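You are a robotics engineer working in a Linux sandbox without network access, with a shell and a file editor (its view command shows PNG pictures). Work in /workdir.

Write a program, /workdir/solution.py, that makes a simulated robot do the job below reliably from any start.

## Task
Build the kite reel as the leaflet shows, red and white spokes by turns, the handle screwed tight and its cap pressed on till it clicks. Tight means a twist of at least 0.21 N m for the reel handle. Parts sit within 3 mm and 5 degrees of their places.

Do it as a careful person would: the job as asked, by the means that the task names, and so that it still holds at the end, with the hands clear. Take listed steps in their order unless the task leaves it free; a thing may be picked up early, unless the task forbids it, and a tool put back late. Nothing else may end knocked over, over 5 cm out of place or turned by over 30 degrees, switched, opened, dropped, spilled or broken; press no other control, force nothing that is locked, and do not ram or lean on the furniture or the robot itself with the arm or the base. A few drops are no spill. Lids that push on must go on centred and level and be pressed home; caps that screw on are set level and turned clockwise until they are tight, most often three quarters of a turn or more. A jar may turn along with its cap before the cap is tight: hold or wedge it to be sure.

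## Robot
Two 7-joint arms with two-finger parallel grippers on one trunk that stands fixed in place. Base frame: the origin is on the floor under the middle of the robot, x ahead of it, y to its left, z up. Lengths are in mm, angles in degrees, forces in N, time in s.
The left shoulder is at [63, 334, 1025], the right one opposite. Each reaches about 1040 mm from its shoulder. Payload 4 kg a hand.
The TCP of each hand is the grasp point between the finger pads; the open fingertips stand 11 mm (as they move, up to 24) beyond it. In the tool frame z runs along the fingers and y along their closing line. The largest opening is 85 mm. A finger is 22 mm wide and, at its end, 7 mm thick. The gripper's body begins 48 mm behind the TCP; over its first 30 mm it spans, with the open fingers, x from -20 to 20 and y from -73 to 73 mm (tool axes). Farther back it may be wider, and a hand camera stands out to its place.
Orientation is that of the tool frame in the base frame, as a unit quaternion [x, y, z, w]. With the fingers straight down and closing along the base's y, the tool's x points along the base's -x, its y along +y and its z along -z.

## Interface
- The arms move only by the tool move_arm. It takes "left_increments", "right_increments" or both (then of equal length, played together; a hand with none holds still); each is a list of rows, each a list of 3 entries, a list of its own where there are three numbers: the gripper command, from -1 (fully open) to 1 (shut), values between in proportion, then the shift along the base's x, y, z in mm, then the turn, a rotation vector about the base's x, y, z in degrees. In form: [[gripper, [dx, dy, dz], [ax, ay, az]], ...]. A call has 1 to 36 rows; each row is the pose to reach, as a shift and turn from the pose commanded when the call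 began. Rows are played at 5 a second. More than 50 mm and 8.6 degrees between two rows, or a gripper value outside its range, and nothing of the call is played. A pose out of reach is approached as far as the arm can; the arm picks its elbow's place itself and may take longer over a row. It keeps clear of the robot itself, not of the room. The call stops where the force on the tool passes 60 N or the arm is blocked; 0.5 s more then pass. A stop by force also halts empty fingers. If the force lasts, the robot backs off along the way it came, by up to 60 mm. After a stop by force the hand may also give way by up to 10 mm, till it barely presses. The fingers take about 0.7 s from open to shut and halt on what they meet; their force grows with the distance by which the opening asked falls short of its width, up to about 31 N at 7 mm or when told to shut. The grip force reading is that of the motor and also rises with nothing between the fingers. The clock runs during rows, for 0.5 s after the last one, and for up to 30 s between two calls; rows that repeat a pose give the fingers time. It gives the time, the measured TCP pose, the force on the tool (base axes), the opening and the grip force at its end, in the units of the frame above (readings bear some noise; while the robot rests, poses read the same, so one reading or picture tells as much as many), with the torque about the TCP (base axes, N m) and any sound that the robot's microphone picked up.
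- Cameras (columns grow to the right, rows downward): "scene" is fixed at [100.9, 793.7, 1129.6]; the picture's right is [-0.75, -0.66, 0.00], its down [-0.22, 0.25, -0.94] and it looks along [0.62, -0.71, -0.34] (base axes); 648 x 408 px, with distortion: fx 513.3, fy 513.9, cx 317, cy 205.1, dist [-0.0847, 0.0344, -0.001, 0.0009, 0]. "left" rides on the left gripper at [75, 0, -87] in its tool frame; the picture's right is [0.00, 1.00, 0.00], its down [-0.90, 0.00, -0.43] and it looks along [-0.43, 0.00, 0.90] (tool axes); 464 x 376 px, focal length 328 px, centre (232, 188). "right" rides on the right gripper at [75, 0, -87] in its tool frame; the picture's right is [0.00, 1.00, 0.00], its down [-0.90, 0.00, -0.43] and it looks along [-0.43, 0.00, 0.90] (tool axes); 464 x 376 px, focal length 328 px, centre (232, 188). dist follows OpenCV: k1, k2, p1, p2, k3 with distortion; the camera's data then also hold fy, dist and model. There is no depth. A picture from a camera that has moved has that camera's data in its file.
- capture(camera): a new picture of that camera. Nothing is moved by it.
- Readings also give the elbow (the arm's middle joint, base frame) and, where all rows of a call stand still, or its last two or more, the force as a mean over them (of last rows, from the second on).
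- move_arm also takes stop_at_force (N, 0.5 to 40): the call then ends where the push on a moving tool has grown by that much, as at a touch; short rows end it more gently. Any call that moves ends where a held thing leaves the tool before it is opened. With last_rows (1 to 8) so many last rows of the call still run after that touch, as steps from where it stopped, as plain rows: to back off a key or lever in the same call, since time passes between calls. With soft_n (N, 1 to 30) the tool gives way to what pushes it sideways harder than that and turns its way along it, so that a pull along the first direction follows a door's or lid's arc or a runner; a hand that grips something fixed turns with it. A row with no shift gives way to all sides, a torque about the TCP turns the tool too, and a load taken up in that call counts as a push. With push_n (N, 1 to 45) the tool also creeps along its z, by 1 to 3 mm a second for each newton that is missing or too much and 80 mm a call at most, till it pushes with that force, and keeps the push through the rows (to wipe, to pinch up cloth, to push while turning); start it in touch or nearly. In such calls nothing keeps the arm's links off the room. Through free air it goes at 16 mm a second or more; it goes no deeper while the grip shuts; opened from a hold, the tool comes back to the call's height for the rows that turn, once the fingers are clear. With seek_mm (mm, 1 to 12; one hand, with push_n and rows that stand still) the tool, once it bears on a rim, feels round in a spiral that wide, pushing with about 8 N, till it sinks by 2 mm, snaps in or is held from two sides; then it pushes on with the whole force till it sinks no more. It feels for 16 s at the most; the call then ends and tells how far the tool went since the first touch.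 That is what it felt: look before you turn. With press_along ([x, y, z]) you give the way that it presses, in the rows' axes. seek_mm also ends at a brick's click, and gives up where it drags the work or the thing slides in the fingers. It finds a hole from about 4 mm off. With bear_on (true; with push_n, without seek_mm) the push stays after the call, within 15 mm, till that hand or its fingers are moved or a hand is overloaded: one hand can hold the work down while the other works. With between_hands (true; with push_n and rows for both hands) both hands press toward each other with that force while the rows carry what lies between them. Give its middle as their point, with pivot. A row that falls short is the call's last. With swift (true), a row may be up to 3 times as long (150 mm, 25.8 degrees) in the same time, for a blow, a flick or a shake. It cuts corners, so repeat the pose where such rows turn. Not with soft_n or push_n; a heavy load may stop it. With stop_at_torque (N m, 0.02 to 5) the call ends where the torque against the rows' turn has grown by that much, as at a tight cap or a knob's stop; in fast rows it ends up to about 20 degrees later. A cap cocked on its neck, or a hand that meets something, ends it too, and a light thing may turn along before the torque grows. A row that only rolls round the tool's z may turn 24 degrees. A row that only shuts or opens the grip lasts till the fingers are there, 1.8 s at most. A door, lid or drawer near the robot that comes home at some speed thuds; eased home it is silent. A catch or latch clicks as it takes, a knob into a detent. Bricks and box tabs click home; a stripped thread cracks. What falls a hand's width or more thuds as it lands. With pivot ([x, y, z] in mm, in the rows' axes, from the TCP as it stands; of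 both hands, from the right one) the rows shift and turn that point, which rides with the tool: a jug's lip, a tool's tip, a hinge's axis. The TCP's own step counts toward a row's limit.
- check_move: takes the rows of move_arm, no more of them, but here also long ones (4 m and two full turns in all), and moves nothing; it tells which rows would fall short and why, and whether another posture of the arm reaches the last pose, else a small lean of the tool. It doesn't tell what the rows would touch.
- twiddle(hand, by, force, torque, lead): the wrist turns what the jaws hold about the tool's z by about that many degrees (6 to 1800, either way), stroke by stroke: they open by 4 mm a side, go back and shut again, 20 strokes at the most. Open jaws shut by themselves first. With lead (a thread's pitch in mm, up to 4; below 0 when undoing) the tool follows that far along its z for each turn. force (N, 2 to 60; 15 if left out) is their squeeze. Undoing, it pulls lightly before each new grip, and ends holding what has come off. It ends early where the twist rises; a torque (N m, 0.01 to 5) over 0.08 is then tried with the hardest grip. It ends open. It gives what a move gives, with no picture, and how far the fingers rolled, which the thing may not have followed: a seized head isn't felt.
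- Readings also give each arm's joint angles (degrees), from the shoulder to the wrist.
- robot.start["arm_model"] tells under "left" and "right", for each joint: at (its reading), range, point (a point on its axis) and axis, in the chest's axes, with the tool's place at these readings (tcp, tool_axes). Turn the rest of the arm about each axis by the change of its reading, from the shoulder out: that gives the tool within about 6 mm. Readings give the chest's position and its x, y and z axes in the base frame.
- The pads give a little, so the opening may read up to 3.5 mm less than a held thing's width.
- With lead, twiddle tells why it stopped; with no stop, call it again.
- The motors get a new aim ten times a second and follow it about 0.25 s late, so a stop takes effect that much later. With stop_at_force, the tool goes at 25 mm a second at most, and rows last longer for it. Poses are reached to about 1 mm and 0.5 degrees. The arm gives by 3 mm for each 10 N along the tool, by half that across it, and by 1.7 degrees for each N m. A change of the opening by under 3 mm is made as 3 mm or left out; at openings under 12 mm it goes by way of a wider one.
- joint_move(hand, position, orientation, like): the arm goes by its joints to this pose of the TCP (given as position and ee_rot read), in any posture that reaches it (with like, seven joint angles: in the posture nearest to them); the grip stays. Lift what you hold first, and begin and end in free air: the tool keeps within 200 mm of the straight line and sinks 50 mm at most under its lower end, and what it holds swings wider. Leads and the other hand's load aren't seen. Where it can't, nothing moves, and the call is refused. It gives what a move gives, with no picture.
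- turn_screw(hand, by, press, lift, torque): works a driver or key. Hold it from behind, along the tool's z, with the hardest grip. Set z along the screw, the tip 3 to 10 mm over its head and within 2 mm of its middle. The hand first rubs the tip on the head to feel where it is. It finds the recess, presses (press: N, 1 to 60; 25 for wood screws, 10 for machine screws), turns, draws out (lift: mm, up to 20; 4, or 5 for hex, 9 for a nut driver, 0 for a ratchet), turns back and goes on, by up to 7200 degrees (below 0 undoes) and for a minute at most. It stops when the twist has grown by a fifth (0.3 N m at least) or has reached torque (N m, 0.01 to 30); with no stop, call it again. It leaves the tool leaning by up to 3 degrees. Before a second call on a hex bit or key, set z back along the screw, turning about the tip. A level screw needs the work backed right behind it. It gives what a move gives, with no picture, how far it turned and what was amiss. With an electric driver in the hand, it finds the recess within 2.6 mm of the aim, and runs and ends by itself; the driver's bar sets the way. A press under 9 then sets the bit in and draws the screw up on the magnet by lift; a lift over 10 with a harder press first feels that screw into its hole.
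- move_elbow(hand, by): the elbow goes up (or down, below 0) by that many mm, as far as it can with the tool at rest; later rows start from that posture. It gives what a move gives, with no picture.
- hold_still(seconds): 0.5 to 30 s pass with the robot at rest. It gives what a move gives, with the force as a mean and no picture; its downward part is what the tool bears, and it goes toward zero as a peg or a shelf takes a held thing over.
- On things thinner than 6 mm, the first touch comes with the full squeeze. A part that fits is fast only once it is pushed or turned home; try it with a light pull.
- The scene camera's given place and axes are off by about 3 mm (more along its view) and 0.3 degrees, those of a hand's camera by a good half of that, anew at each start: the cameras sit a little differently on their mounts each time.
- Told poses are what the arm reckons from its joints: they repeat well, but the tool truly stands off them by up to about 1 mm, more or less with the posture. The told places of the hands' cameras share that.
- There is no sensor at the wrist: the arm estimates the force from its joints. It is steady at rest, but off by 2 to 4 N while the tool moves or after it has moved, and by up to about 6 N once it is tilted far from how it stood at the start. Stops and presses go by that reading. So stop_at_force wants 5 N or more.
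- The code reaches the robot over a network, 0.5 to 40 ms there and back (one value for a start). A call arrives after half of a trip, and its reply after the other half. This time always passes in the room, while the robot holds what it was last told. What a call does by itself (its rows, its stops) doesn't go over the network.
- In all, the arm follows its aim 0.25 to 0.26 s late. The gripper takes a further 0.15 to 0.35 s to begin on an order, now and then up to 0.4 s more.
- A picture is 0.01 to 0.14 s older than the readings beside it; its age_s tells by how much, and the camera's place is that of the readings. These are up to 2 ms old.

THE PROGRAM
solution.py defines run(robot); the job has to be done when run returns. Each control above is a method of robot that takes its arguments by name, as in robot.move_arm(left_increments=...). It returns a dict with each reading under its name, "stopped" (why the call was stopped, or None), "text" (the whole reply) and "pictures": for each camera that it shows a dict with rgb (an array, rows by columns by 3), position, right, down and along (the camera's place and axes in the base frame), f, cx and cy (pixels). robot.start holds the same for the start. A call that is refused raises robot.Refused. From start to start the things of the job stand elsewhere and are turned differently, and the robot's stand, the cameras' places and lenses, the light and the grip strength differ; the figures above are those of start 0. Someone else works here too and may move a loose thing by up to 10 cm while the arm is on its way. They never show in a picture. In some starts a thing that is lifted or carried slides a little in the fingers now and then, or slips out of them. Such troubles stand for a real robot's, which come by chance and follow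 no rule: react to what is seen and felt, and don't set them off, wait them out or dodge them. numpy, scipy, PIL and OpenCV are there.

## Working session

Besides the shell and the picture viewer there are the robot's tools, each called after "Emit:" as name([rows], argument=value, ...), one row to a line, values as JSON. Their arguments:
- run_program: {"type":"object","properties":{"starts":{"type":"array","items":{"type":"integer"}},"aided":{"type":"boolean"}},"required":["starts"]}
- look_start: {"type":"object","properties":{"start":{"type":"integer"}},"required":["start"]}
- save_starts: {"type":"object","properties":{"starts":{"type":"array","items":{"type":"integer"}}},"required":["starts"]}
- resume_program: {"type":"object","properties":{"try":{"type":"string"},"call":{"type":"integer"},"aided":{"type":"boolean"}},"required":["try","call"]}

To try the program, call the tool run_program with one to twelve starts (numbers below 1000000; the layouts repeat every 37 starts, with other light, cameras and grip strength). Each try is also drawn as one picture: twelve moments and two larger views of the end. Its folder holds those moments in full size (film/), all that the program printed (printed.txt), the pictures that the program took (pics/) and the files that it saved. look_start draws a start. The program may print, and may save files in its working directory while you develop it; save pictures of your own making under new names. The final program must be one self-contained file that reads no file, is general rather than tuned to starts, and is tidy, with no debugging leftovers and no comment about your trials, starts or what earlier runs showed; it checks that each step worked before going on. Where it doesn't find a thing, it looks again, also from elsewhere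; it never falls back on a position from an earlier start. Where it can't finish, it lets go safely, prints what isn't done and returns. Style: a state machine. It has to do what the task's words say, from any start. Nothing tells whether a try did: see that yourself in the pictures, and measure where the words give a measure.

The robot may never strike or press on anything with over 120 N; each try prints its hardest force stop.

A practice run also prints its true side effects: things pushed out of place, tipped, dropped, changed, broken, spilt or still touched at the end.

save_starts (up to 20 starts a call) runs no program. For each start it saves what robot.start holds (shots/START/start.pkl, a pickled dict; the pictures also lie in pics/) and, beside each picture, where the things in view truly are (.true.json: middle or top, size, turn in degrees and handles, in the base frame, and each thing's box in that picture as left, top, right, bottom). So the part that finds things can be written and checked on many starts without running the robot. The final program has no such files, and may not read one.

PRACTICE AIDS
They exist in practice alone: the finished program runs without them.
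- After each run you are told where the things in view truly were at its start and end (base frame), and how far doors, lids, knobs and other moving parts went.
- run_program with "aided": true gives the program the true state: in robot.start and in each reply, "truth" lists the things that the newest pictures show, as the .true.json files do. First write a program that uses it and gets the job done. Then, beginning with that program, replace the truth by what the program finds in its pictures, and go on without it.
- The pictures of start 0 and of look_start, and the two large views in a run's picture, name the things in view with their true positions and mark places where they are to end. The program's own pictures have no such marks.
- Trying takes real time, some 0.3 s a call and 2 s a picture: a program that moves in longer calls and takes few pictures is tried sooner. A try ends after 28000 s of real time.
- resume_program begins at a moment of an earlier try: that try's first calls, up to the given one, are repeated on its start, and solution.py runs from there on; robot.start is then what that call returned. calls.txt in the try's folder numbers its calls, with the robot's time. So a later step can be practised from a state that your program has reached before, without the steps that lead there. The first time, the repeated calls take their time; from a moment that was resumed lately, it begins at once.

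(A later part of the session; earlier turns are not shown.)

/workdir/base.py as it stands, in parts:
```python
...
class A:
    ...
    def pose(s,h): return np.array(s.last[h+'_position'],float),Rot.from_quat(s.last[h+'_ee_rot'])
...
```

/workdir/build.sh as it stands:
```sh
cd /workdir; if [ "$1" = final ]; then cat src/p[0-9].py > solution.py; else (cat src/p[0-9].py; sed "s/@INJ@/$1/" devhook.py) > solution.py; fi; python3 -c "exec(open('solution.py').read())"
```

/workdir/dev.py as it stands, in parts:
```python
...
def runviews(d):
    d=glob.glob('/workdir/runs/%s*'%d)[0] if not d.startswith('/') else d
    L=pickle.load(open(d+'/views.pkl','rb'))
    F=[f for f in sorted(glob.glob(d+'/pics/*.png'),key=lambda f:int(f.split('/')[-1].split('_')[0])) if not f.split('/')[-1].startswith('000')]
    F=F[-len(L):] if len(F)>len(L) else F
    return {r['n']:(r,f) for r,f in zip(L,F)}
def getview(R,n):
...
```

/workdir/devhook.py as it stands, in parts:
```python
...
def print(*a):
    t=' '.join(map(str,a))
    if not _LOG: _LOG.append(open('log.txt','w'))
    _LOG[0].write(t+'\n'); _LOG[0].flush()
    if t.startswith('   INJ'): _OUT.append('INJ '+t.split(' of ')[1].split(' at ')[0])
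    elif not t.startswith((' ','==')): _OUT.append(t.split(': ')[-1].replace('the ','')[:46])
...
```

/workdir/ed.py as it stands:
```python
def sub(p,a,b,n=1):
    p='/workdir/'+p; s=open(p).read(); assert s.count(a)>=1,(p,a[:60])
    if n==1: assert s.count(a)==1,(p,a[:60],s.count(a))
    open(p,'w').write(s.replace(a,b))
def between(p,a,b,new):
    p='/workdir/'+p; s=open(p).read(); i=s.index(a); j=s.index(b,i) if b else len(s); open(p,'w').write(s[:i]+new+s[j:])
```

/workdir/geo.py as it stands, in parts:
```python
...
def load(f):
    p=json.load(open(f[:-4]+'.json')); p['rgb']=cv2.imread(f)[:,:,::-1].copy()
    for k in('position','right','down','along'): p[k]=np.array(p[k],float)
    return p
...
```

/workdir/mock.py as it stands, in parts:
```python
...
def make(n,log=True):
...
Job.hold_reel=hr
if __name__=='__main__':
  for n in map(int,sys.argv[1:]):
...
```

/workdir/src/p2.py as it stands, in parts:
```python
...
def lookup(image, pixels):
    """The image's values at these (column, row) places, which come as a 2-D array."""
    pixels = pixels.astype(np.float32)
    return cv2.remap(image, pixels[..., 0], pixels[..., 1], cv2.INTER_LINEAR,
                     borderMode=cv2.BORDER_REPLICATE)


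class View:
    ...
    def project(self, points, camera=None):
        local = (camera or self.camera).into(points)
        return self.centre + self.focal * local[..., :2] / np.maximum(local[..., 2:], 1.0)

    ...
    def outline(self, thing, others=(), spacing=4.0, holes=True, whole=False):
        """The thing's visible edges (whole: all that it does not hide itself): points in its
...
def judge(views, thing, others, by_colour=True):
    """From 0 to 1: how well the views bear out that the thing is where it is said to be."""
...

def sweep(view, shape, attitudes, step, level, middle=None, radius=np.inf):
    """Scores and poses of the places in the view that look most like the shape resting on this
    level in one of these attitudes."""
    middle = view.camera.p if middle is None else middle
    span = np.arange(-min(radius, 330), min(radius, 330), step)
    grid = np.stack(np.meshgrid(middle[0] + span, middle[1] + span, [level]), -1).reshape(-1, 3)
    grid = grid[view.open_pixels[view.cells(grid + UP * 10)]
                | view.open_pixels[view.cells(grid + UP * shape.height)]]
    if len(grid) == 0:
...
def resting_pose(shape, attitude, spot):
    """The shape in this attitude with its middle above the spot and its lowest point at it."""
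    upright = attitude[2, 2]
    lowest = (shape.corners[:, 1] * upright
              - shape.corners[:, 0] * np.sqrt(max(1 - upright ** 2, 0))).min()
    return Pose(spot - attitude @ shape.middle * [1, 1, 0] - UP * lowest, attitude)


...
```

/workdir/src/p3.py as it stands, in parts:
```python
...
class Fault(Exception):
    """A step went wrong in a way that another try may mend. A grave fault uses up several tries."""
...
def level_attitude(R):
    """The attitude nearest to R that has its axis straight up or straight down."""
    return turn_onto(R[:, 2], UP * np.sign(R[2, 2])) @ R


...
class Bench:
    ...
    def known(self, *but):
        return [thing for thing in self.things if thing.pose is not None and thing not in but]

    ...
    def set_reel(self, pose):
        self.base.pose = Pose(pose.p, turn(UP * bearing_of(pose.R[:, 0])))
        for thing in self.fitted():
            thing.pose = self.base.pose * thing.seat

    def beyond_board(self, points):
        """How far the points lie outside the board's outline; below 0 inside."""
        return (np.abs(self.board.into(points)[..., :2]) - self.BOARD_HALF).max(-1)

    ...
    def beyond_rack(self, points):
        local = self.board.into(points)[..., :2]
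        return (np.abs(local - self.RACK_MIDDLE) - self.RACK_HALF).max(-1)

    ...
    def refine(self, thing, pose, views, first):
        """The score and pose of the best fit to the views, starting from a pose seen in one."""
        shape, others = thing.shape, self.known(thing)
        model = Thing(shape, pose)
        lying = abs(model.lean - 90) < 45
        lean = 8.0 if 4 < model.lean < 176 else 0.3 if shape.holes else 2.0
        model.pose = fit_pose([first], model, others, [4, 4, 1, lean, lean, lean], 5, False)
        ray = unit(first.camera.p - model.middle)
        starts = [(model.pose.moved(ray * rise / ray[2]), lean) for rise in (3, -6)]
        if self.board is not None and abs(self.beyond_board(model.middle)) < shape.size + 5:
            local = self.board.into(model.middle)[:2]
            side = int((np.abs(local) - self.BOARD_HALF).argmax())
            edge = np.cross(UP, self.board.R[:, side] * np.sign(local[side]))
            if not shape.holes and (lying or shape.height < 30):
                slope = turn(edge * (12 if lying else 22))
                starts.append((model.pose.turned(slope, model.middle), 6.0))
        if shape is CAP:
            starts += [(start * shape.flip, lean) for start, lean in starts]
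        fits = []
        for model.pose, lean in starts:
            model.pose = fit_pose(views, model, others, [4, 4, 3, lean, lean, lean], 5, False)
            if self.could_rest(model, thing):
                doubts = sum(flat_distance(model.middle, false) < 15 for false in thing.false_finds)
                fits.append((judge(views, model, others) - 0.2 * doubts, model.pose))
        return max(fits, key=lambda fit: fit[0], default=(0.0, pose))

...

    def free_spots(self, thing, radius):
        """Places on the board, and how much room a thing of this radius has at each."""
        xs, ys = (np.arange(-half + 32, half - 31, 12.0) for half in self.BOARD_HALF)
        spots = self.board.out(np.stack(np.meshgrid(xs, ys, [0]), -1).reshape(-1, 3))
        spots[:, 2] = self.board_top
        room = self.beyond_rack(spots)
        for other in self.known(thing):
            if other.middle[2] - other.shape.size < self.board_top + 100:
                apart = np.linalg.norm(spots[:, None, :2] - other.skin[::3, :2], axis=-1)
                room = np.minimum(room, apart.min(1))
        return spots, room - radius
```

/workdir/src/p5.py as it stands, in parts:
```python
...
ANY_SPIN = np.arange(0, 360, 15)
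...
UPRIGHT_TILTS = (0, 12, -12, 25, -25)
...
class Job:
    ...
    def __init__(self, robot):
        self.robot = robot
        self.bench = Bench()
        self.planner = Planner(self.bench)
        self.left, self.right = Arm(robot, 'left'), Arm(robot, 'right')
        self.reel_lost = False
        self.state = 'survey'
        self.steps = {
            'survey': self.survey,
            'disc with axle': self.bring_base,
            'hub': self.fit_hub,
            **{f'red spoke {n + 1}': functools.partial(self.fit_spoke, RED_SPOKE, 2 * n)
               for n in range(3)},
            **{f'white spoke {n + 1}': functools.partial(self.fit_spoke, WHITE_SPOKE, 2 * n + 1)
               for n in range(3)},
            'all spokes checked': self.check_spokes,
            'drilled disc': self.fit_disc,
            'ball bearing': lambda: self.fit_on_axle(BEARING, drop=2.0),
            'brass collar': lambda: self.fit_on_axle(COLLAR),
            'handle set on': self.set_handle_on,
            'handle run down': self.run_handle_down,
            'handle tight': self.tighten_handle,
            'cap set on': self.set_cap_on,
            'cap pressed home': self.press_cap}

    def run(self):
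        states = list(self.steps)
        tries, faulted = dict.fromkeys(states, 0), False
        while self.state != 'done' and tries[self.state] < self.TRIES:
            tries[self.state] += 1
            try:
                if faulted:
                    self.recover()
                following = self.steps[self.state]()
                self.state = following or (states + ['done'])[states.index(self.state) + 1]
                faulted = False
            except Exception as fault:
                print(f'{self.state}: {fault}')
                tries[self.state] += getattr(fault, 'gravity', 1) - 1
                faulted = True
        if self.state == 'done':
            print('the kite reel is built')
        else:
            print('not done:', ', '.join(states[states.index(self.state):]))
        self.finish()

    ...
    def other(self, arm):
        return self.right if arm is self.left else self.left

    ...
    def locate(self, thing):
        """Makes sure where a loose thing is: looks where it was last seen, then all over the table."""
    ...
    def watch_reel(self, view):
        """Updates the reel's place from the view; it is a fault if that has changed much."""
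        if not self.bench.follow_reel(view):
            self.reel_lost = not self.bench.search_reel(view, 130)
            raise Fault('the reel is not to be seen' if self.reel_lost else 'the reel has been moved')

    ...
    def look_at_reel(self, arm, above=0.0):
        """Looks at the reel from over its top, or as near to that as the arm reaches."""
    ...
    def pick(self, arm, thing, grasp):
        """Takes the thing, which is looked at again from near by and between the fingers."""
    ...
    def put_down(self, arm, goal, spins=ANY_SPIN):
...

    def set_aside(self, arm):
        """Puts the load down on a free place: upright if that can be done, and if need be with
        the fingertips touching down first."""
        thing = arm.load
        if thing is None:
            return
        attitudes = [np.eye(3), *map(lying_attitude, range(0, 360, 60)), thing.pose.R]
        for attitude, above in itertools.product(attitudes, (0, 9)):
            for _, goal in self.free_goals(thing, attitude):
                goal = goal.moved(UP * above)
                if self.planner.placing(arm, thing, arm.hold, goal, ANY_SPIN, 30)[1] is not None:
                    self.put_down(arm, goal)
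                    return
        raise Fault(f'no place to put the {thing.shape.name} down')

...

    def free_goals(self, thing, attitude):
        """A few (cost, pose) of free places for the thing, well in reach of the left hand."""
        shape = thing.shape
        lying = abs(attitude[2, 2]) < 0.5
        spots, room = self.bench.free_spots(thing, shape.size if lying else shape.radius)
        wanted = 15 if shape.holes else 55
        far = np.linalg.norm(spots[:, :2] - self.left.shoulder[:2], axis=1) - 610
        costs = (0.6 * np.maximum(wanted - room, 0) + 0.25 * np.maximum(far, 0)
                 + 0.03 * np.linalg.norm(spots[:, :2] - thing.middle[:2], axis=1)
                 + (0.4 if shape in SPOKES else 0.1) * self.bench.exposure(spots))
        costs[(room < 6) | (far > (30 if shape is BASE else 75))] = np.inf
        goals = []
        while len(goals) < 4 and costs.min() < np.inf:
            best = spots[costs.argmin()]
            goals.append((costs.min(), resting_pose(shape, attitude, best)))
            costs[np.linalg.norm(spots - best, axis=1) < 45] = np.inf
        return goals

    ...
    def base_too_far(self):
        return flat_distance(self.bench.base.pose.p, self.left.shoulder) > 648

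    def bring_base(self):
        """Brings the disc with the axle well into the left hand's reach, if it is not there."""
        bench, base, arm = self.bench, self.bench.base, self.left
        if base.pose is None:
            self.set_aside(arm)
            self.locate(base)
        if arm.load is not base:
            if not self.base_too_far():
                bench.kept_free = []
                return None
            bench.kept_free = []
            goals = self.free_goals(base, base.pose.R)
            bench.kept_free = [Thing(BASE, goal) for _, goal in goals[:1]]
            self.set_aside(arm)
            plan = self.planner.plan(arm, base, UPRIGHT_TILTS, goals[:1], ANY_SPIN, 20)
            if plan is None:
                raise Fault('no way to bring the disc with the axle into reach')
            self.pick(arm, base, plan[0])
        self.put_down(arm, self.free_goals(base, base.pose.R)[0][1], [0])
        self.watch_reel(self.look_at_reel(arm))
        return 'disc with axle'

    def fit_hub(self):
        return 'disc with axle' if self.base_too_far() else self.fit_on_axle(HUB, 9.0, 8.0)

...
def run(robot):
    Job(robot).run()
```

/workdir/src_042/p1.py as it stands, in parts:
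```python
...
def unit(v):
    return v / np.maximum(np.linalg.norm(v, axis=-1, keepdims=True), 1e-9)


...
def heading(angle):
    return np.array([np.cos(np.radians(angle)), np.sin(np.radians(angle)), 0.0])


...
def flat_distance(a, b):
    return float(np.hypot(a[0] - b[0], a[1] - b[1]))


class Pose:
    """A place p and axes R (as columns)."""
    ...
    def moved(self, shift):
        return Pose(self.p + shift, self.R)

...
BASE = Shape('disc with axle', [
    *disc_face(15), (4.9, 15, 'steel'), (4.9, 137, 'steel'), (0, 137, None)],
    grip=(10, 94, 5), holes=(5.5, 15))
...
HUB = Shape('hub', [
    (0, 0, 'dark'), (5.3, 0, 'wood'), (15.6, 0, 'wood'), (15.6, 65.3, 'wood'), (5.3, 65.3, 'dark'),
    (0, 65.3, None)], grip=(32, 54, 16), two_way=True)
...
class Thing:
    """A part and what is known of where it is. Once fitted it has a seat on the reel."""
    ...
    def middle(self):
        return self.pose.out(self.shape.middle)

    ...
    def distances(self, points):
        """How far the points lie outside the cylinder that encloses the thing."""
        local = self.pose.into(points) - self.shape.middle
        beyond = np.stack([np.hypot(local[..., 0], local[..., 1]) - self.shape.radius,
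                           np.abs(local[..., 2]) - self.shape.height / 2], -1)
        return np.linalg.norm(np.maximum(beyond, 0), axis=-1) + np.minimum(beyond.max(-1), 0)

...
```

```bash
cd /workdir && python3 - <<'E'
from ed import *
between('src/p5.py','    def bring_base(self):','    def fit_hub(self):','''    def bring_base(self):
        """Brings the disc with the axle well into the left hand's reach, if it is not there."""
        base, arm = self.bench.base, self.left
        if base.pose is None:
            self.set_aside(arm)
            self.locate(base)
        goals = self.free_goals(base, level_attitude(base.pose.R))
        if not goals and (arm.load is base or self.base_too_far()):
            raise Fault('there is no room in reach for the disc with the axle', gravity=4)
        if arm.load is not base:
            if not self.base_too_far():
                return None
            self.set_aside(arm, keep_free=[Thing(BASE, goals[0][1])])
            plan = self.planner.plan(arm, base, UPRIGHT_TILTS, goals[:1], ANY_SPIN, 20)
            if plan is None:
                raise Fault('no way to bring the disc with the axle into reach')
            self.pick(arm, base, plan[0])
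        self.put_down(arm, resting_pose(BASE, level_attitude(base.pose.R), goals[0][1].p), [0])
        self.watch_reel(self.look_at_reel(arm))
        return 'disc with axle'

''')
sub('src/p5.py',"def set_aside(self, arm):","def set_aside(self, arm, keep_free=()):")
sub('src/p5.py',"for _, goal in self.free_goals(thing, attitude):\n                goal = goal.moved","for _, goal in self.free_goals(thing, attitude, keep_free):\n                goal = goal.moved")
sub('src/p5.py',"def free_goals(self, thing, attitude):","def free_goals(self, thing, attitude, keep_free=()):")
sub('src/p5.py',"self.bench.free_spots(thing, shape.size if lying else shape.radius)","self.bench.free_spots(thing, shape.size if lying else shape.radius, keep_free)")
sub('src/p3.py',"def free_spots(self, thing, radius):","def free_spots(self, thing, radius, keep_free):")
sub('src/p3.py',"""        for other in self.known(thing):
            if other.middle[2] - other.shape.size""","""        for other in [*self.known(thing), *keep_free]:
            if other.middle[2] - other.shape.size""")
E
cat > t25.py <<'E'
# the reel is moved by up to 100 mm while the hub is on its way
exec(open('mock.py').read().split("if __name__")[0])
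import io,contextlib
rng=np.random.default_rng(1)
for n in map(int,sys.argv[1:]):
  for rep in range(3):
    m,j,b=make(n); m.log=[]
    for k in list(j.steps)[3:]: j.steps[k]=lambda:None
    done=[]
    def review():
        if done or j.left.load.shape is not HUB: return
        for _ in range(200):
            p=b.base.pose.moved(heading(rng.uniform(-70,30))*rng.uniform(60,100)); t=Thing(BASE,p)
            if b.beyond_board(p.p)<-60 and b.beyond_rack(p.p)>88 and min(t.distances(o.skin).min() for o in b.known(b.base))>3: break
        else: p=b.base.pose
        done.append(p.p); b.set_reel(p); raise Fault('moved')
    j.review=review
    j.state='disc with axle'; j.TRIES=5
    f=io.StringIO()
    with contextlib.redirect_stdout(f): j.run()
    print(n,done[0][:2].round(),'->',b.base.pose.p[:2].round(),round(flat_distance(b.base.pose.p,j.left.shoulder)),' '.join(m.log),f.getvalue().replace('hub: moved\n','').replace('the kite reel is built\n','').replace('\n','; ')[:150],'BAD' if m.bad else '',flush=True)
E
cat /tmp/bash_jobs.1000/4c2d36cfce9a/stdout | tail -3; timeout 560 python3 t25.py $(seq 0 36)
```

```text
runs/038_start304 [58, 60, 63, 65, 85, 87]
runs/038_start305 [6, 8, 10, 15, 17, 19, 24, 27, 30, 37, 40, 43]
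runs/040_start309 [76, 78, 81, 83, 86]
0 [726. 116.] -> [646. 142.] 614 l:hub(0) l:BASE(12) l:hub(0)  
0 [692. 132.] -> [646. 142.] 614 l:hub(0) l:BASE(0) l:hub(0)  
0 [725. 112.] -> [646. 142.] 614 l:hub(0) l:BASE(12) l:hub(0)  
1 [706.  99.] -> [634. 128.] 610 l:hub(0) l:BASE(12) l:hub(0)  
1 [699.  98.] -> [634. 128.] 610 l:hub(0) l:BASE(12) l:hub(0)  
1 [728. 106.] -> [634. 128.] 610 l:hub(0) l:BASE(12) l:hub(0)  
2 [734. 104.] -> [634. 129.] 607 l:hub(0) l:BASE(12) l:hub(0)  
2 [695.  94.] -> [634. 129.] 607 l:hub(0) l:BASE(0) l:hub(0)  
2 [732. 109.] -> [634. 129.] 607 l:hub(0) l:BASE(12) l:hub(0)  
3 [707. 107.] -> [634. 130.] 609 l:hub(0) l:BASE(12) l:hub(0)  
3 [716. 139.] -> [634. 130.] 609 l:hub(0) l:BASE(12) l:hub(0)  
3 [723.  91.] -> [634. 130.] 609 l:hub(0) l:BASE(12) l:hub(0)  
4 [738. 112.] -> [631. 126.] 607 l:hub(12) l:BASE(12) l:hub(0)  
4 [687.  66.] -> [631. 126.] 607 l:hub(12) l:BASE(12) l:hub(0)  
4 [738. 140.] -> [631. 126.] 607 l:hub(12) l:BASE(12) l:hub(0)  
5 [720. 137.] -> [640. 123.] 614 l:hub(0) l:BASE(12) l:hub(0)  
5 [689.  72.] -> [640. 123.] 614 l:hub(0) l:BASE(0) l:hub(0)  
5 [733. 105.] -> [640. 123.] 614 l:hub(0) l:BASE(12) l:hub(0)  
6 [700. 135.] -> [631. 130.] 605 l:BASE(0) l:hub(0) l:BASE(0) l:hub(0)  
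6 [688.  54.] -> [631. 118.] 609 l:BASE(0) l:hub(0) l:BASE(12) l:hub(0)  
6 [728. 136.] -> [631. 130.] 605 l:BASE(0) l:hub(0) l:BASE(12) l:hub(0)  
7 [684.  55.] -> [634. 130.] 609 l:hub(0) l:BASE(12) l:hub(0)  
7 [711. 146.] -> [634. 130.] 609 l:hub(0) l:BASE(0) l:hub(0)  
7 [698. 108.] -> [634. 130.] 609 l:hub(0) l:BASE(0) l:hub(0)  
8 [735. 116.] -> [634. 130.] 609 l:hub(0) l:BASE(12) l:hub(0)  
8 [731. 141.] -> [634. 130.] 609 l:hub(0) l:BASE(12) l:hub(0)  
8 [708. 115.] -> [634. 130.] 609 l:hub(0) l:BASE(12) l:hub(0)  
9 [698. 124.] -> [626. 126.] 606 l:hub(28) l:hub(0) l:BASE(0) l:hub(0)  
9 [691. 130.] -> [626. 126.] 606 l:hub(28) l:hub(0) l:BASE(0) l:hub(0)  
9 [695. 130.] -> [626. 126.] 606 l:hub(28) l:hub(0) l:BASE(0) l:hub(0)  
10 [693.  70.] -> [627. 108.] 610 l:hub(0) l:BASE(12) l:hub(0)  
10 [699. 108.] -> [627. 120.] 606 l:hub(0) l:BASE(0) l:hub(0)  
10 [684.  79.] -> [627. 108.] 610 l:hub(0) l:BASE(0) l:hub(0)  
11 [695.  61.] -> [635. 125.] 611 l:hub(0) l:BASE(12) l:hub(0)  
11 [682.  41.] -> [635. 125.] 611 l:hub(0) l:BASE(12) l:hub(0)  
11 [715.  67.] -> [635. 125.] 611 l:hub(0) l:BASE(12) l:hub(0)  
12 [715.  64.] -> [622.  80.] 614 l:hub(0) l:BASE(12) l:hub(0)  
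12 [720.  95.] -> [622.  80.] 614 l:hub(0) l:BASE(12) l:hub(0)  
12 [710.  84.] -> [622.  80.] 614 l:hub(0) l:BASE(12) l:hub(0)  
13 [698.  94.] -> [630. 110.] 610 l:hub(0) l:BASE(12) l:hub(0)  
13 [678.  68.] -> [630. 110.] 610 l:hub(0) l:BASE(0) l:hub(0)  
13 [698.  49.] -> [630. 110.] 610 l:hub(0) l:BASE(12) l:hub(0)  
14 [694. 117.] -> [637. 127.] 612 l:hub(12) l:BASE(0) l:hub(0)  
14 [694.  76.] -> [637. 127.] 612 l:hub(12) l:BASE(12) l:hub(0)  
14 [707. 112.] -> [637. 127.] 612 l:hub(12) l:BASE(12) l:hub(0)  
15 [775. 210.] -> [659. 211.] 610 l:hub(12) l:BASE(12) l:hub(0)  
15 [758. 231.] -> [659. 223.] 607 l:hub(12) l:BASE(12) l:hub(0)  
15 [751. 196.] -> [659. 211.] 610 l:hub(12) l:BASE(12) l:hub(0)  
16 [673. 112.] -> [646. 168.] 608 l:hub(0) l:BASE(0) l:hub(0)  
16 [692. 122.] -> [646. 168.] 608 l:hub(0) l:BASE(0) l:hub(0)  
16 [703. 118.] -> [646. 168.] 608 l:hub(0) l:BASE(0) l:hub(0)  
17 [727. 134.] -> [634. 130.] 608 l:hub(0) l:BASE(12) l:hub(0)  
17 [733. 103.] -> [634. 130.] 608 l:hub(0) l:BASE(12) l:hub(0)  
17 [718. 119.] -> [634. 130.] 608 l:hub(0) l:BASE(12) l:hub(0)  
18 [701.  50.] -> [610.  80.] 609 l:hub(0) l:BASE(12) l:hub(0)  
18 [725.  59.] -> [610.  80.] 609 l:hub(0) l:BASE(12) l:hub(0)  
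18 [707.  48.] -> [610.  80.] 609 l:hub(0) l:BASE(12) l:hub(0)  
19 [728.  72.] -> [640. 131.] 613 l:hub(0) l:BASE(12) l:hub(0)  
19 [718. 129.] -> [640. 131.] 613 l:hub(0) l:BASE(12) l:hub(0)  
19 [719. 113.] -> [640. 131.] 613 l:hub(0) l:BASE(12) l:hub(0)  
20 [706.  88.] -> [628. 110.] 610 l:hub(0) l:BASE(12) l:hub(0)  
20 [667.  56.] -> [628. 110.] 610 l:hub(0) l:BASE(0) l:hub(0)  
20 [715. 137.] -> [628. 122.] 606 l:hub(0) l:BASE(12) l:hub(0)  
21 [724. 185.] -> [651. 172.] 610 l:hub(12) l:BASE(0) l:hub(0)  
21 [727. 179.] -> [651. 172.] 610 l:hub(12) l:BASE(12) l:hub(0)  
21 [718. 113.] -> [651. 172.] 610 l:hub(12) l:BASE(12) l:hub(0)  
22 [724.  99.] -> [634. 118.] 610 l:BASE(0) l:hub(0) l:BASE(12) l:hub(0)  
22 [695.  84.] -> [634. 118.] 610 l:BASE(0) l:hub(0) l:BASE(12) l:hub(0)  
22 [731. 124.] -> [634. 130.] 606 l:BASE(0) l:hub(0) l:BASE(12) l:hub(0)  
23 [734. 235.] -> [658. 230.] 608 l:hub(0) l:BASE(12) l:hub(0)  
23 [737. 247.] -> [658. 230.] 608 l:hub(0) l:BASE(12) l:hub(0)  
23 [721. 210.] -> [658. 218.] 610 l:hub(0) l:BASE(0) l:hub(0)  
24 [705.  73.] -> [609.  73.] 605 l:hub(0) l:BASE(12) l:hub(0)  
24 [723.  38.] -> [609.  73.] 605 l:hub(0) l:BASE(12) l:hub(0)  
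24 [717.  38.] -> [609.  73.] 605 l:hub(0) l:BASE(12) l:hub(0)  
25 [673. 109.] -> [646. 159.] 609 l:BASE(0) l:hub(12) l:BASE(0) l:hub(0)  
25 [729. 167.] -> [647. 171.] 606 l:BASE(0) l:hub(12) l:BASE(12) l:hub(0)  
25 [704.  92.] -> [646. 159.] 609 l:BASE(0) l:hub(12) l:BASE(12) l:hub(0)  
26 [685.   4.] -> [622.  80.] 610 l:hub(0) l:BASE(12) l:hub(0)  
26 [688.  -3.] -> [622.  80.] 610 l:hub(0) l:BASE(12) l:hub(0)  
26 [686.  26.] -> [622.  80.] 610 l:hub(0) l:BASE(12) l:hub(0)  
27 [725.  73.] -> [632. 124.] 607 l:hub(0) l:BASE(12) l:hub(0)  
27 [730. 109.] -> [632. 124.] 607 l:hub(0) l:BASE(12) l:hub(0)  
27 [692. 139.] -> [632. 124.] 607 l:hub(0) l:BASE(0) l:hub(0)  
28 [682.  50.] -> [608.  68.] 612 l:BASE(0) l:hub(0) l:BASE(12) l:hub(0)  
28 [657.  58.] -> [608.  68.] 612 l:BASE(0) l:hub(0) l:BASE(0) l:hub(0)  
28 [669.  51.] -> [608.  68.] 612 l:BASE(0) l:hub(0) l:BASE(0) l:hub(0)  
29 [694.  90.] -> [634. 130.] 608 l:hub(0) l:BASE(0) l:hub(0)  
29 [696.  95.] -> [634. 130.] 608 l:hub(0) l:BASE(0) l:hub(0)  
29 [722. 110.] -> [634. 130.] 608 l:hub(0) l:BASE(12) l:hub(0)  
30 [730. 145.] -> [634. 130.] 608 l:BASE(12) l:hub(0) l:BASE(12) l:hub(0)  
30 [722. 125.] -> [634. 130.] 608 l:BASE(12) l:hub(0) l:BASE(12) l:hub(0)  
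30 [670.  81.] -> [634. 130.] 608 l:BASE(12) l:hub(0) l:BASE(0) l:hub(0)  
31 [681.  34.] -> [633. 120.] 609 l:hub(0) l:BASE(12) l:hub(0)  
31 [734. 113.] -> [633. 120.] 609 l:hub(0) l:BASE(12) l:hub(0)  
31 [711.  70.] -> [633. 120.] 609 l:hub(0) l:BASE(12) l:hub(0)  
32 [715. 100.] -> [634. 130.] 607 l:hub(0) l:BASE(12) l:hub(0)  
32 [712.  82.] -> [634. 130.] 607 l:hub(0) l:BASE(12) l:hub(0)  
32 [698. 135.] -> [634. 130.] 607 l:hub(0) l:BASE(0) l:hub(0)  
33 [701.  79.] -> [631. 122.] 613 l:BASE(12) l:hub(0) l:BASE(12) l:hub(0)  
33 [700. 112.] -> [631. 122.] 613 l:BASE(12) l:hub(0) l:BASE(12) l:hub(0)  
33 [716.  73.] -> [631. 122.] 613 l:BASE(12) l:hub(0) l:BASE(12) l:hub(0)  
34 [721. 113.] -> [634. 130.] 606 l:hub(0) l:BASE(12) l:hub(0)  
34 [691. 149.] -> [634. 130.] 606 l:hub(0) l:BASE(0) l:hub(0)  
34 [700. 114.] -> [634. 130.] 606 l:hub(0) l:BASE(0) l:hub(0)  
35 [663.  74.] -> [634. 118.] 611 l:BASE(0) l:hub(0) l:BASE(0) l:hub(0)  
35 [695.  74.] -> [634. 130.] 607 l:BASE(0) l:hub(0) l:BASE(12) l:hub(0)  
35 [703. 143.] -> [634. 130.] 607 l:BASE(0) l:hub(0) l:BASE(0) l:hub(0)  
36 [707.  58.] -> [634. 130.] 607 l:hub(0) l:BASE(12) l:hub(0)  
36 [703. 125.] -> [634. 130.] 607 l:hub(0) l:BASE(0) l:hub(0)  
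36 [730. 137.] -> [634. 130.] 607 l:hub(0) l:BASE(12) l:hub(0)  
```

```bash
cd /workdir && tail -1 /tmp/bash_jobs.1000/4c2d36cfce9a/stdout; cat > t26.py <<'E'
from dev import *
out=pickle.load(open('hubs.pkl','rb')); cur=None; rows=[]
def stands_out(views,thing,others,gap=3.0):
    sides=[[] for _ in range(4)]
    for view in views:
        points,normals=view.outline(thing,others,holes=False)
        if len(points)==0: continue
        px=view.project(thing.pose.out(points))
        logs=np.log(lookup(view.rgb,px[:,None]+np.array([-gap,gap])[:,None]*normals[:,None])+20)
        step=np.linalg.norm(logs[:,0]-logs[:,1],axis=1)
        step=step**2/(step**2+0.2**2)
        mid=view.project(thing.middle); ax=unit(view.project(thing.middle+thing.pose.axis)-mid)
        along=(normals@ax); end=np.abs(along)>0.6
        off=px-mid
        k=np.where(end,off@ax>0,2+(off@[ax[1],-ax[0]]>0))
        for i in range(4): sides[i]+=list(step[k==i])
    return np.array([np.mean(s) if len(s)>3 else 0.5 for s in sides])
for run,ns,p,Rm,s,true,kind in out:
    if run!=cur: R=runviews(run); cur=run
    V=[]
    for n in ns: v,b=getview(R,n); V.append(v)
    t=Thing(HUB,Pose(p,Rm)); o=[x for x in b.known() if x.shape is not HUB]
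    so=stands_out(V,t,o)
    sh=[judge(V,Thing(HUB,t.pose.moved(t.pose.axis*d)),o) for d in (-45,45)]
    rows.append((true,s,*so,max(sh),min(sh)))
rows=np.array(rows); pickle.dump(rows,open('hubrows.pkl','wb'))
print('true'); print(rows[rows[:,0]==1][:,1:])
f=rows[rows[:,0]==0]; print('false',len(f)); print(f[np.argsort(-f[:,1])][:30,1:])
E
python3 t26.py
```

```text
193 29
true
[[0.61 0.68 0.84 0.73 0.82 0.12 0.06]
 [0.61 0.7  0.79 0.72 0.81 0.05 0.04]
 [0.58 0.67 0.82 0.7  0.8  0.05 0.05]
 [0.72 0.75 0.79 0.69 0.77 0.05 0.05]
 [0.75 0.77 0.76 0.71 0.79 0.05 0.05]
 [0.82 0.63 0.94 0.85 0.77 0.18 0.14]
 [0.74 0.87 0.6  0.75 0.74 0.09 0.06]
 [0.72 0.83 0.83 0.72 0.79 0.13 0.1 ]
 [0.59 0.78 0.81 0.75 0.66 0.04 0.04]
 [0.6  0.76 0.84 0.77 0.66 0.05 0.04]
 [0.59 0.76 0.84 0.77 0.65 0.04 0.04]
 [0.69 0.73 0.91 0.8  0.74 0.22 0.2 ]
 [0.55 0.61 0.82 0.69 0.72 0.14 0.09]
 [0.64 0.69 0.94 0.81 0.7  0.19 0.11]
 [0.74 0.72 0.94 0.81 0.69 0.17 0.13]
 [0.51 0.52 0.76 0.81 0.66 0.11 0.1 ]
 [0.44 0.76 0.52 0.62 0.67 0.07 0.06]
 [0.54 0.63 0.81 0.81 0.62 0.11 0.07]
 [0.79 0.88 0.76 0.84 0.85 0.2  0.16]
 [0.75 0.83 0.83 0.88 0.78 0.15 0.11]
 [0.54 0.83 0.68 0.77 0.8  0.12 0.05]
 [0.55 0.73 0.86 0.67 0.68 0.03 0.03]
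 [0.64 0.74 0.89 0.83 0.85 0.07 0.06]
 [0.67 0.83 0.61 0.83 0.76 0.09 0.03]
 [0.71 0.62 0.82 0.78 0.84 0.09 0.03]
 [0.72 0.81 0.73 0.8  0.81 0.08 0.04]
 [0.7  0.73 0.8  0.83 0.81 0.08 0.04]
 [0.68 0.83 0.9  0.8  0.71 0.09 0.07]
 [0.66 0.9  0.83 0.68 0.79 0.09 0.08]]
false 164
[[0.76 0.99 0.18 0.6  0.88 0.37 0.13]
 [0.73 0.52 0.54 0.83 0.76 0.3  0.19]
 [0.69 0.67 0.63 0.8  0.78 0.39 0.27]
 [0.69 0.41 0.76 0.69 0.67 0.23 0.11]
 [0.69 0.83 0.5  0.99 0.89 0.49 0.09]
 [0.68 0.45 0.54 0.82 0.79 0.37 0.36]
 [0.68 0.5  0.58 0.93 0.03 0.35 0.18]
 [0.67 0.46 0.5  0.91 0.24 0.4  0.23]
 [0.67 0.56 0.63 0.76 0.75 0.17 0.08]
 [0.66 0.46 0.62 0.84 0.35 0.36 0.17]
 [0.65 0.41 0.39 0.8  0.3  0.43 0.27]
 [0.64 0.8  0.59 0.92 0.1  0.35 0.18]
 [0.64 0.27 0.8  0.83 0.33 0.34 0.33]
 [0.64 0.26 0.48 0.78 0.27 0.37 0.27]
 [0.63 0.79 0.45 0.91 0.12 0.33 0.13]
 [0.63 0.16 0.82 0.08 0.92 0.29 0.26]
 [0.63 0.55 0.36 0.84 0.66 0.35 0.15]
 [0.63 0.8  0.34 0.82 0.82 0.3  0.12]
 [0.62 0.66 0.5  0.54 0.97 0.59 0.28]
 [0.62 0.23 0.94 0.61 0.42 0.18 0.14]
 [0.62 0.99 0.5  0.44 0.74 0.06 0.06]
 [0.61 0.99 0.99 0.93 0.3  0.17 0.09]
 [0.61 0.15 0.95 0.94 0.1  0.26 0.14]
 [0.61 0.21 0.37 0.97 0.09 0.37 0.27]
 [0.61 0.94 0.32 0.82 0.83 0.28 0.16]
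 [0.61 0.92 0.49 0.12 0.35 0.09 0.04]
 [0.6  0.51 0.86 0.69 0.87 0.12 0.11]
 [0.6  0.3  0.46 0.65 0.56 0.3  0.12]
 [0.6  0.5  0.94 0.07 0.97 0.26 0.09]
 [0.6  0.56 0.88 0.77 0.82 0.17 0.13]]
```

```bash
cd /workdir && python3 - <<'E'
import pickle,numpy as np
r=pickle.load(open('hubrows.pkl','rb')); T=r[:,0]==1; s=r[:,1]; m=r[:,2:6].min(1); sh=r[:,6]
for name,x in dict(plain=s,side=s*np.minimum(m/0.55,1),side6=s*np.minimum(m/0.6,1),shift=s-np.maximum(sh-0.15,0),both=s*np.minimum(m/0.55,1)-np.maximum(sh-0.15,0),sidesq=s*np.minimum(m/0.6,1)**2).items():
    print(name,'true pass',(x[T]>0.42).sum(),'of',T.sum(),'min %.2f'%x[T].min(),'false pass',(x[~T]>0.42).sum(),np.sort(x[~T])[::-1][:6].round(2))
E
```

```text
plain true pass 29 of 29 min 0.44 false pass 137 [0.76 0.73 0.69 0.69 0.69 0.68]
side true pass 28 of 29 min 0.41 false pass 32 [0.69 0.69 0.67 0.63 0.6  0.58]
side6 true pass 28 of 29 min 0.38 false pass 22 [0.69 0.64 0.62 0.58 0.58 0.57]
shift true pass 29 of 29 min 0.44 false pass 72 [0.66 0.62 0.61 0.61 0.6  0.59]
both true pass 28 of 29 min 0.41 false pass 14 [0.66 0.58 0.56 0.54 0.49 0.48]
sidesq true pass 27 of 29 min 0.33 false pass 14 [0.69 0.58 0.58 0.58 0.55 0.52]
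```

```bash
cd /workdir && python3 - <<'E'
from ed import *
sub('src/p2.py','''def sweep(view, shape''','''def stands_out(views, thing, others):
    """From 0 to 1: how well a lying thing differs from its surroundings on the weakest of its
    four sides. Seams and joints, which are mere lines, do not."""
    sides, steps = [], []
    for view in views:
        points, normals = view.outline(thing, others, holes=False)
        if len(points) == 0:
            continue
        pixels, middle = view.project(thing.pose.out(points)), view.project(thing.middle)
        along = unit(view.project(thing.middle + thing.pose.axis) - middle)
        ahead, aside = ((pixels - middle) @ way > 0 for way in (along, along[::-1] * [1, -1]))
        sides.extend(np.where(np.abs(normals @ along) > 0.6, ahead, 2 + aside))
        logs = np.log(lookup(view.rgb, pixels[:, None] + normals[:, None] * [[-3], [3]]) + 20)
        step = ((logs[:, 0] - logs[:, 1]) ** 2).sum(1)
        steps.extend(step / (step + 0.2 ** 2))
    means = (np.bincount(sides, steps, 4) + 1) / (np.bincount(sides, None, 4) + 2) if sides else [0]
    return min(min(means) / 0.55, 1.0)


def sweep(view, shape''')
sub('src/p3.py',"""                fits.append((judge(views, model, others) - 0.2 * doubts, model.pose))
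""","""                plain = stands_out(views, model, others) if shape is HUB and lying else 1.0
                fits.append((plain * judge(views, model, others) - 0.2 * doubts, model.pose))
""")
E
cat > t27.py <<'E'
from dev import *
out=pickle.load(open('hubs.pkl','rb')); cur=None; rows=[]
for run,ns,p,Rm,s,true,kind in out:
    if run!=cur: R=runviews(run); cur=run
    V=[]
    for n in ns: v,b=getview(R,n); V.append(v)
    t=Thing(HUB,Pose(p,Rm)); o=[x for x in b.known() if x.shape is not HUB]
    rows.append((true,s*stands_out(V,t,o)))
r=np.array(rows); T=r[:,0]==1; print((r[T,1]>.42).sum(),T.sum(),(r[~T,1]>.42).sum(),(~T).sum())
E
python3 t27.py; sed -n '/white spoke 1/,/white spoke 2/p' runs/042_start221/log.txt | cut -c1-160 | head -60
```

```text
28 29 35 164
== white spoke 1 #135 t=222 real=483
   #142 pick left white spoke at [652.8 255.5 820.4] tilt 0 J7 -18 gap 17.2 hold [-0.1  0.  76.6] [652.8 255.6 786. ]
white spoke 1: the white spoke has slid to the fingertips
   #146 measure_hold judge 0.09 -> 0.18 turn 3.3 hold [  2.    0.1 110.6] [690.5 151.1 799.2]
   #146 follow_reel False 0.05 [636.8 120.8 743.9] -30.5 [636.8 120.8 812.4]
white spoke 1: the reel is not to be seen
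   #148 measure_hold judge 0.23 -> 0.23 turn 0.0 hold [  2.    0.1 110.6] [690.6 151.1 819.8]
   #148 follow_reel False 0.12 [636.8 120.8 743.9] -30.5 [636.8 120.8 812.4]
white spoke 1: the reel is not to be seen
   #150 measure_hold judge 0.24 -> 0.27 turn 1.4 hold [  4.9   0.9 109.2] [692.4 150.9 841.1]
   #150 follow_reel False 0.12 [636.8 120.8 743.9] -30.5 [636.8 120.8 812.4]
   #150 follow_reel True 0.82 [631.7 102.5 743.8] -36.7 [631.7 102.5 812.3]
white spoke 1: the reel has been moved
   #152 measure_hold judge 0.28 -> 0.28 turn 0.0 hold [  4.9   0.9 109.2] [692.6 150.5 861.4]
   #152 follow_reel True 0.82 [631.6 102.3 743.9] -36.7 [631.6 102.3 812.4]
== white spoke 1 #152 t=242 real=536
   #154 measure_hold judge 0.12 -> 0.12 turn 0.0 hold [  4.9   0.9 109.2] [670.1 214.6 801.8]
   #158 put_down [673.8 213.7 847.7] [670.4 214.8 744. ]
   #161 follow white spoke 0.07 [671.1 213.8 786.3]
   #161 spot white spoke [636.8 181.3 786.2]
white spoke 1: the white spoke was not where it had been seen
== white spoke 1 #163 t=259 real=571
   #167 follow white spoke 0.06 [636.8 181.3 786.2]
   #167 spot white spoke [686.4 193.6 752.9]
white spoke 1: the white spoke was not where it had been seen
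== white spoke 1 #169 t=274 real=597
   #175 study white spoke [685.6 195.6 752.9]
   #178 follow white spoke 0.03 [685.6 195.6 752.9]
   #178 spot white spoke [751.2 159.7 745.2]
white spoke 1: the white spoke was not where it had been seen
== white spoke 1 #180 t=292 real=619
   #185 study white spoke [750.6 160.7 752.9]
   #193 pick left white spoke at [762.5 153.3 771.4] tilt 20 J7 -5 gap 18.0 hold [-60.5   0.   -2.5] [749.8 161.9 752.9]
   #197 measure_hold judge 0.43 -> 0.59 turn 0.1 hold [-58.4   0.8  -5.7] [729.7 251.2 773.2]
   #201 put_down [723.1 237.9 771.4] [751.5 287.4 752.9]
   #207 study white spoke [730.4 252.5 752.9]
   #215 pick left white spoke at [740.8 269.8 769.3] tilt 0 J7 -75 gap 17.6 hold [-64.5  -0.   16.7] [729.5 250.5 752.9]
      #217 stopped in row 5 (left hand): the held thing left the tool; the commanded pose is now the measured one
white spoke 1: the white spoke slipped out of the left hand
      #218 stopped in row 2 (left hand): the held thing left the tool; the commanded pose is now the measured one
== white spoke 1 #218 t=343 real=712
   #223 spot white spoke [730.6 251.1 752.9]
   #228 study white spoke [730.8 250.9 752.9]
   #237 pick left white spoke at [745.7 266.  769. ] tilt 0 J7 -62 gap 18.0 hold [-64.2   0.   16.4] [730.9 249.7 752.9]
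   #242 measure_hold judge 0.49 -> 0.49 turn 0.0 hold [-64.2   0.   16.4] [730.2 310.2 768.5]
   #246 put_down [719.4 291.9 769.2] [751.5 347.4 752.9]
   #253 study white spoke [726.  314.7 752.9]
   #262 pick left white spoke at [710.4 287.4 771.4] tilt 28 J7 -96 gap 18.0 hold [56.  0. 51.] [726.4 314.2 752.9]
   #267 travel left [ 29.8  53.5  13.6 109.  119.4  42.6  11.4] want [ 21.4  53.    0.  108.9 118.5  51.7  18. ]
   #268 measure_hold judge 0.30 -> 0.61 turn 0.2 hold [54.2  0.5 51.1] [719.1 323.8 803.4]
   #270 travel left [ 29.9  53.6  13.5 109.1 119.4  42.7  11.2] want [ 21.5  53.1   0.  109.  118.6  51.8  17.8]
   #273 put_down [702.5 312.3 816.8] [718.3 322.8 744. ]
   #281 follow white spoke 0.47 [717.3 321.8 786.1]
   #282 pick left white spoke at [716.9 321.2 820.8] tilt 0 J7 -2 gap 18.0 hold [ 0.4  0.  76.9] [717.3 321.1 786.1]
   #285 measure_hold judge 0.34 -> 0.34 turn 0.0 hold [ 0.4  0.  76.9] [689.3 126.1 814.3]
   #285 follow_reel True 0.67 [631.5 102.5 744.2] -36.4 [631.5 102.5 812.7]
   #293 insert depth -0.4 F [ 0.3 -1.5  4.6]
   #296 follow_reel True 0.81 [631.4 103.5 744.1] -35.9 [631.4 103.5 812.6]
   #296 seat_miss white spoke 0.85 0.6
== white spoke 2 #296 t=453 real=935
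```

```bash
cd /workdir && sh build.sh && timeout 500 python3 mock.py 6 22 25 28 30 33 35 && cp -r src src_043
```

```text
the kite reel is built
6 t=504 cpu=17 [631. 118. 744.] l:BASE(0) r:handle(0)[71. -0. 54. 23.] r>[ 83.  -0.  46. -88.] r:handle(28)[ 77. -32.  59. 126.] r>[59. 54. 88. 44.] rhold99[62. 56. 67. 65.] r:cap(0) r>[ 76.  -0.  50. 107.]
the kite reel is built
22 t=473 cpu=17 [658. 142. 744.] l:BASE(0) l:disc(12) r:handle(28)[ 54. -26.  76. 126.] r>[51. 55. 89. 49.] rhold99[51. 55. 69. 72.] r:cap(0) r>[79. -0. 48.  1.]
the kite reel is built
25 t=472 cpu=17 [647. 171. 744.] l:BASE(0) l:hub(12) r:handle(0)[ 44.  -0.  69. -66.] r>[ 69.  -0.  54. -86.] r:handle(28)[ 61. -29.  68. 122.] r>[46. 56. 90. 52.] rhold101[48. 54. 70. 74.] l:cap(25)
the kite reel is built
28 t=490 cpu=21 [596.  44. 744.] l:BASE(0) l:disc(12) r:handle(28)[ 75. -38.  46. 100.] r>[ 54. -70.  69. -58.] rhold105[65. 52. 75. 58.] r:cap(12) r>[  30.  -12.   71. -111.]
the kite reel is built
30 t=464 cpu=16 [634. 130. 744.] l:BASE(12) l:disc(12) r:handle(28)[ 48. -16.  87. 149.] r>[57. 54. 89. 45.] rhold99[60. 56. 67. 67.] l:cap(12)
the kite reel is built
33 t=475 cpu=18 [631. 122. 744.] l:BASE(12) l:disc(12) r:handle(28)[ 65. -30.  65. 121.] r>[61. 54. 87. 43.] rhold99[62. 56. 67. 66.] r:cap(0) r>[77. -0. 49. 33.]
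the kite reel is built
35 t=469 cpu=21 [634. 130. 744.] l:BASE(0) l:disc(12) r:handle(28)[  36.   25.   85. -124.] r>[56. 54. 89. 46.] rhold99[59. 56. 67. 67.] r:cap(0) r>[73. -0. 52. 18.]
```

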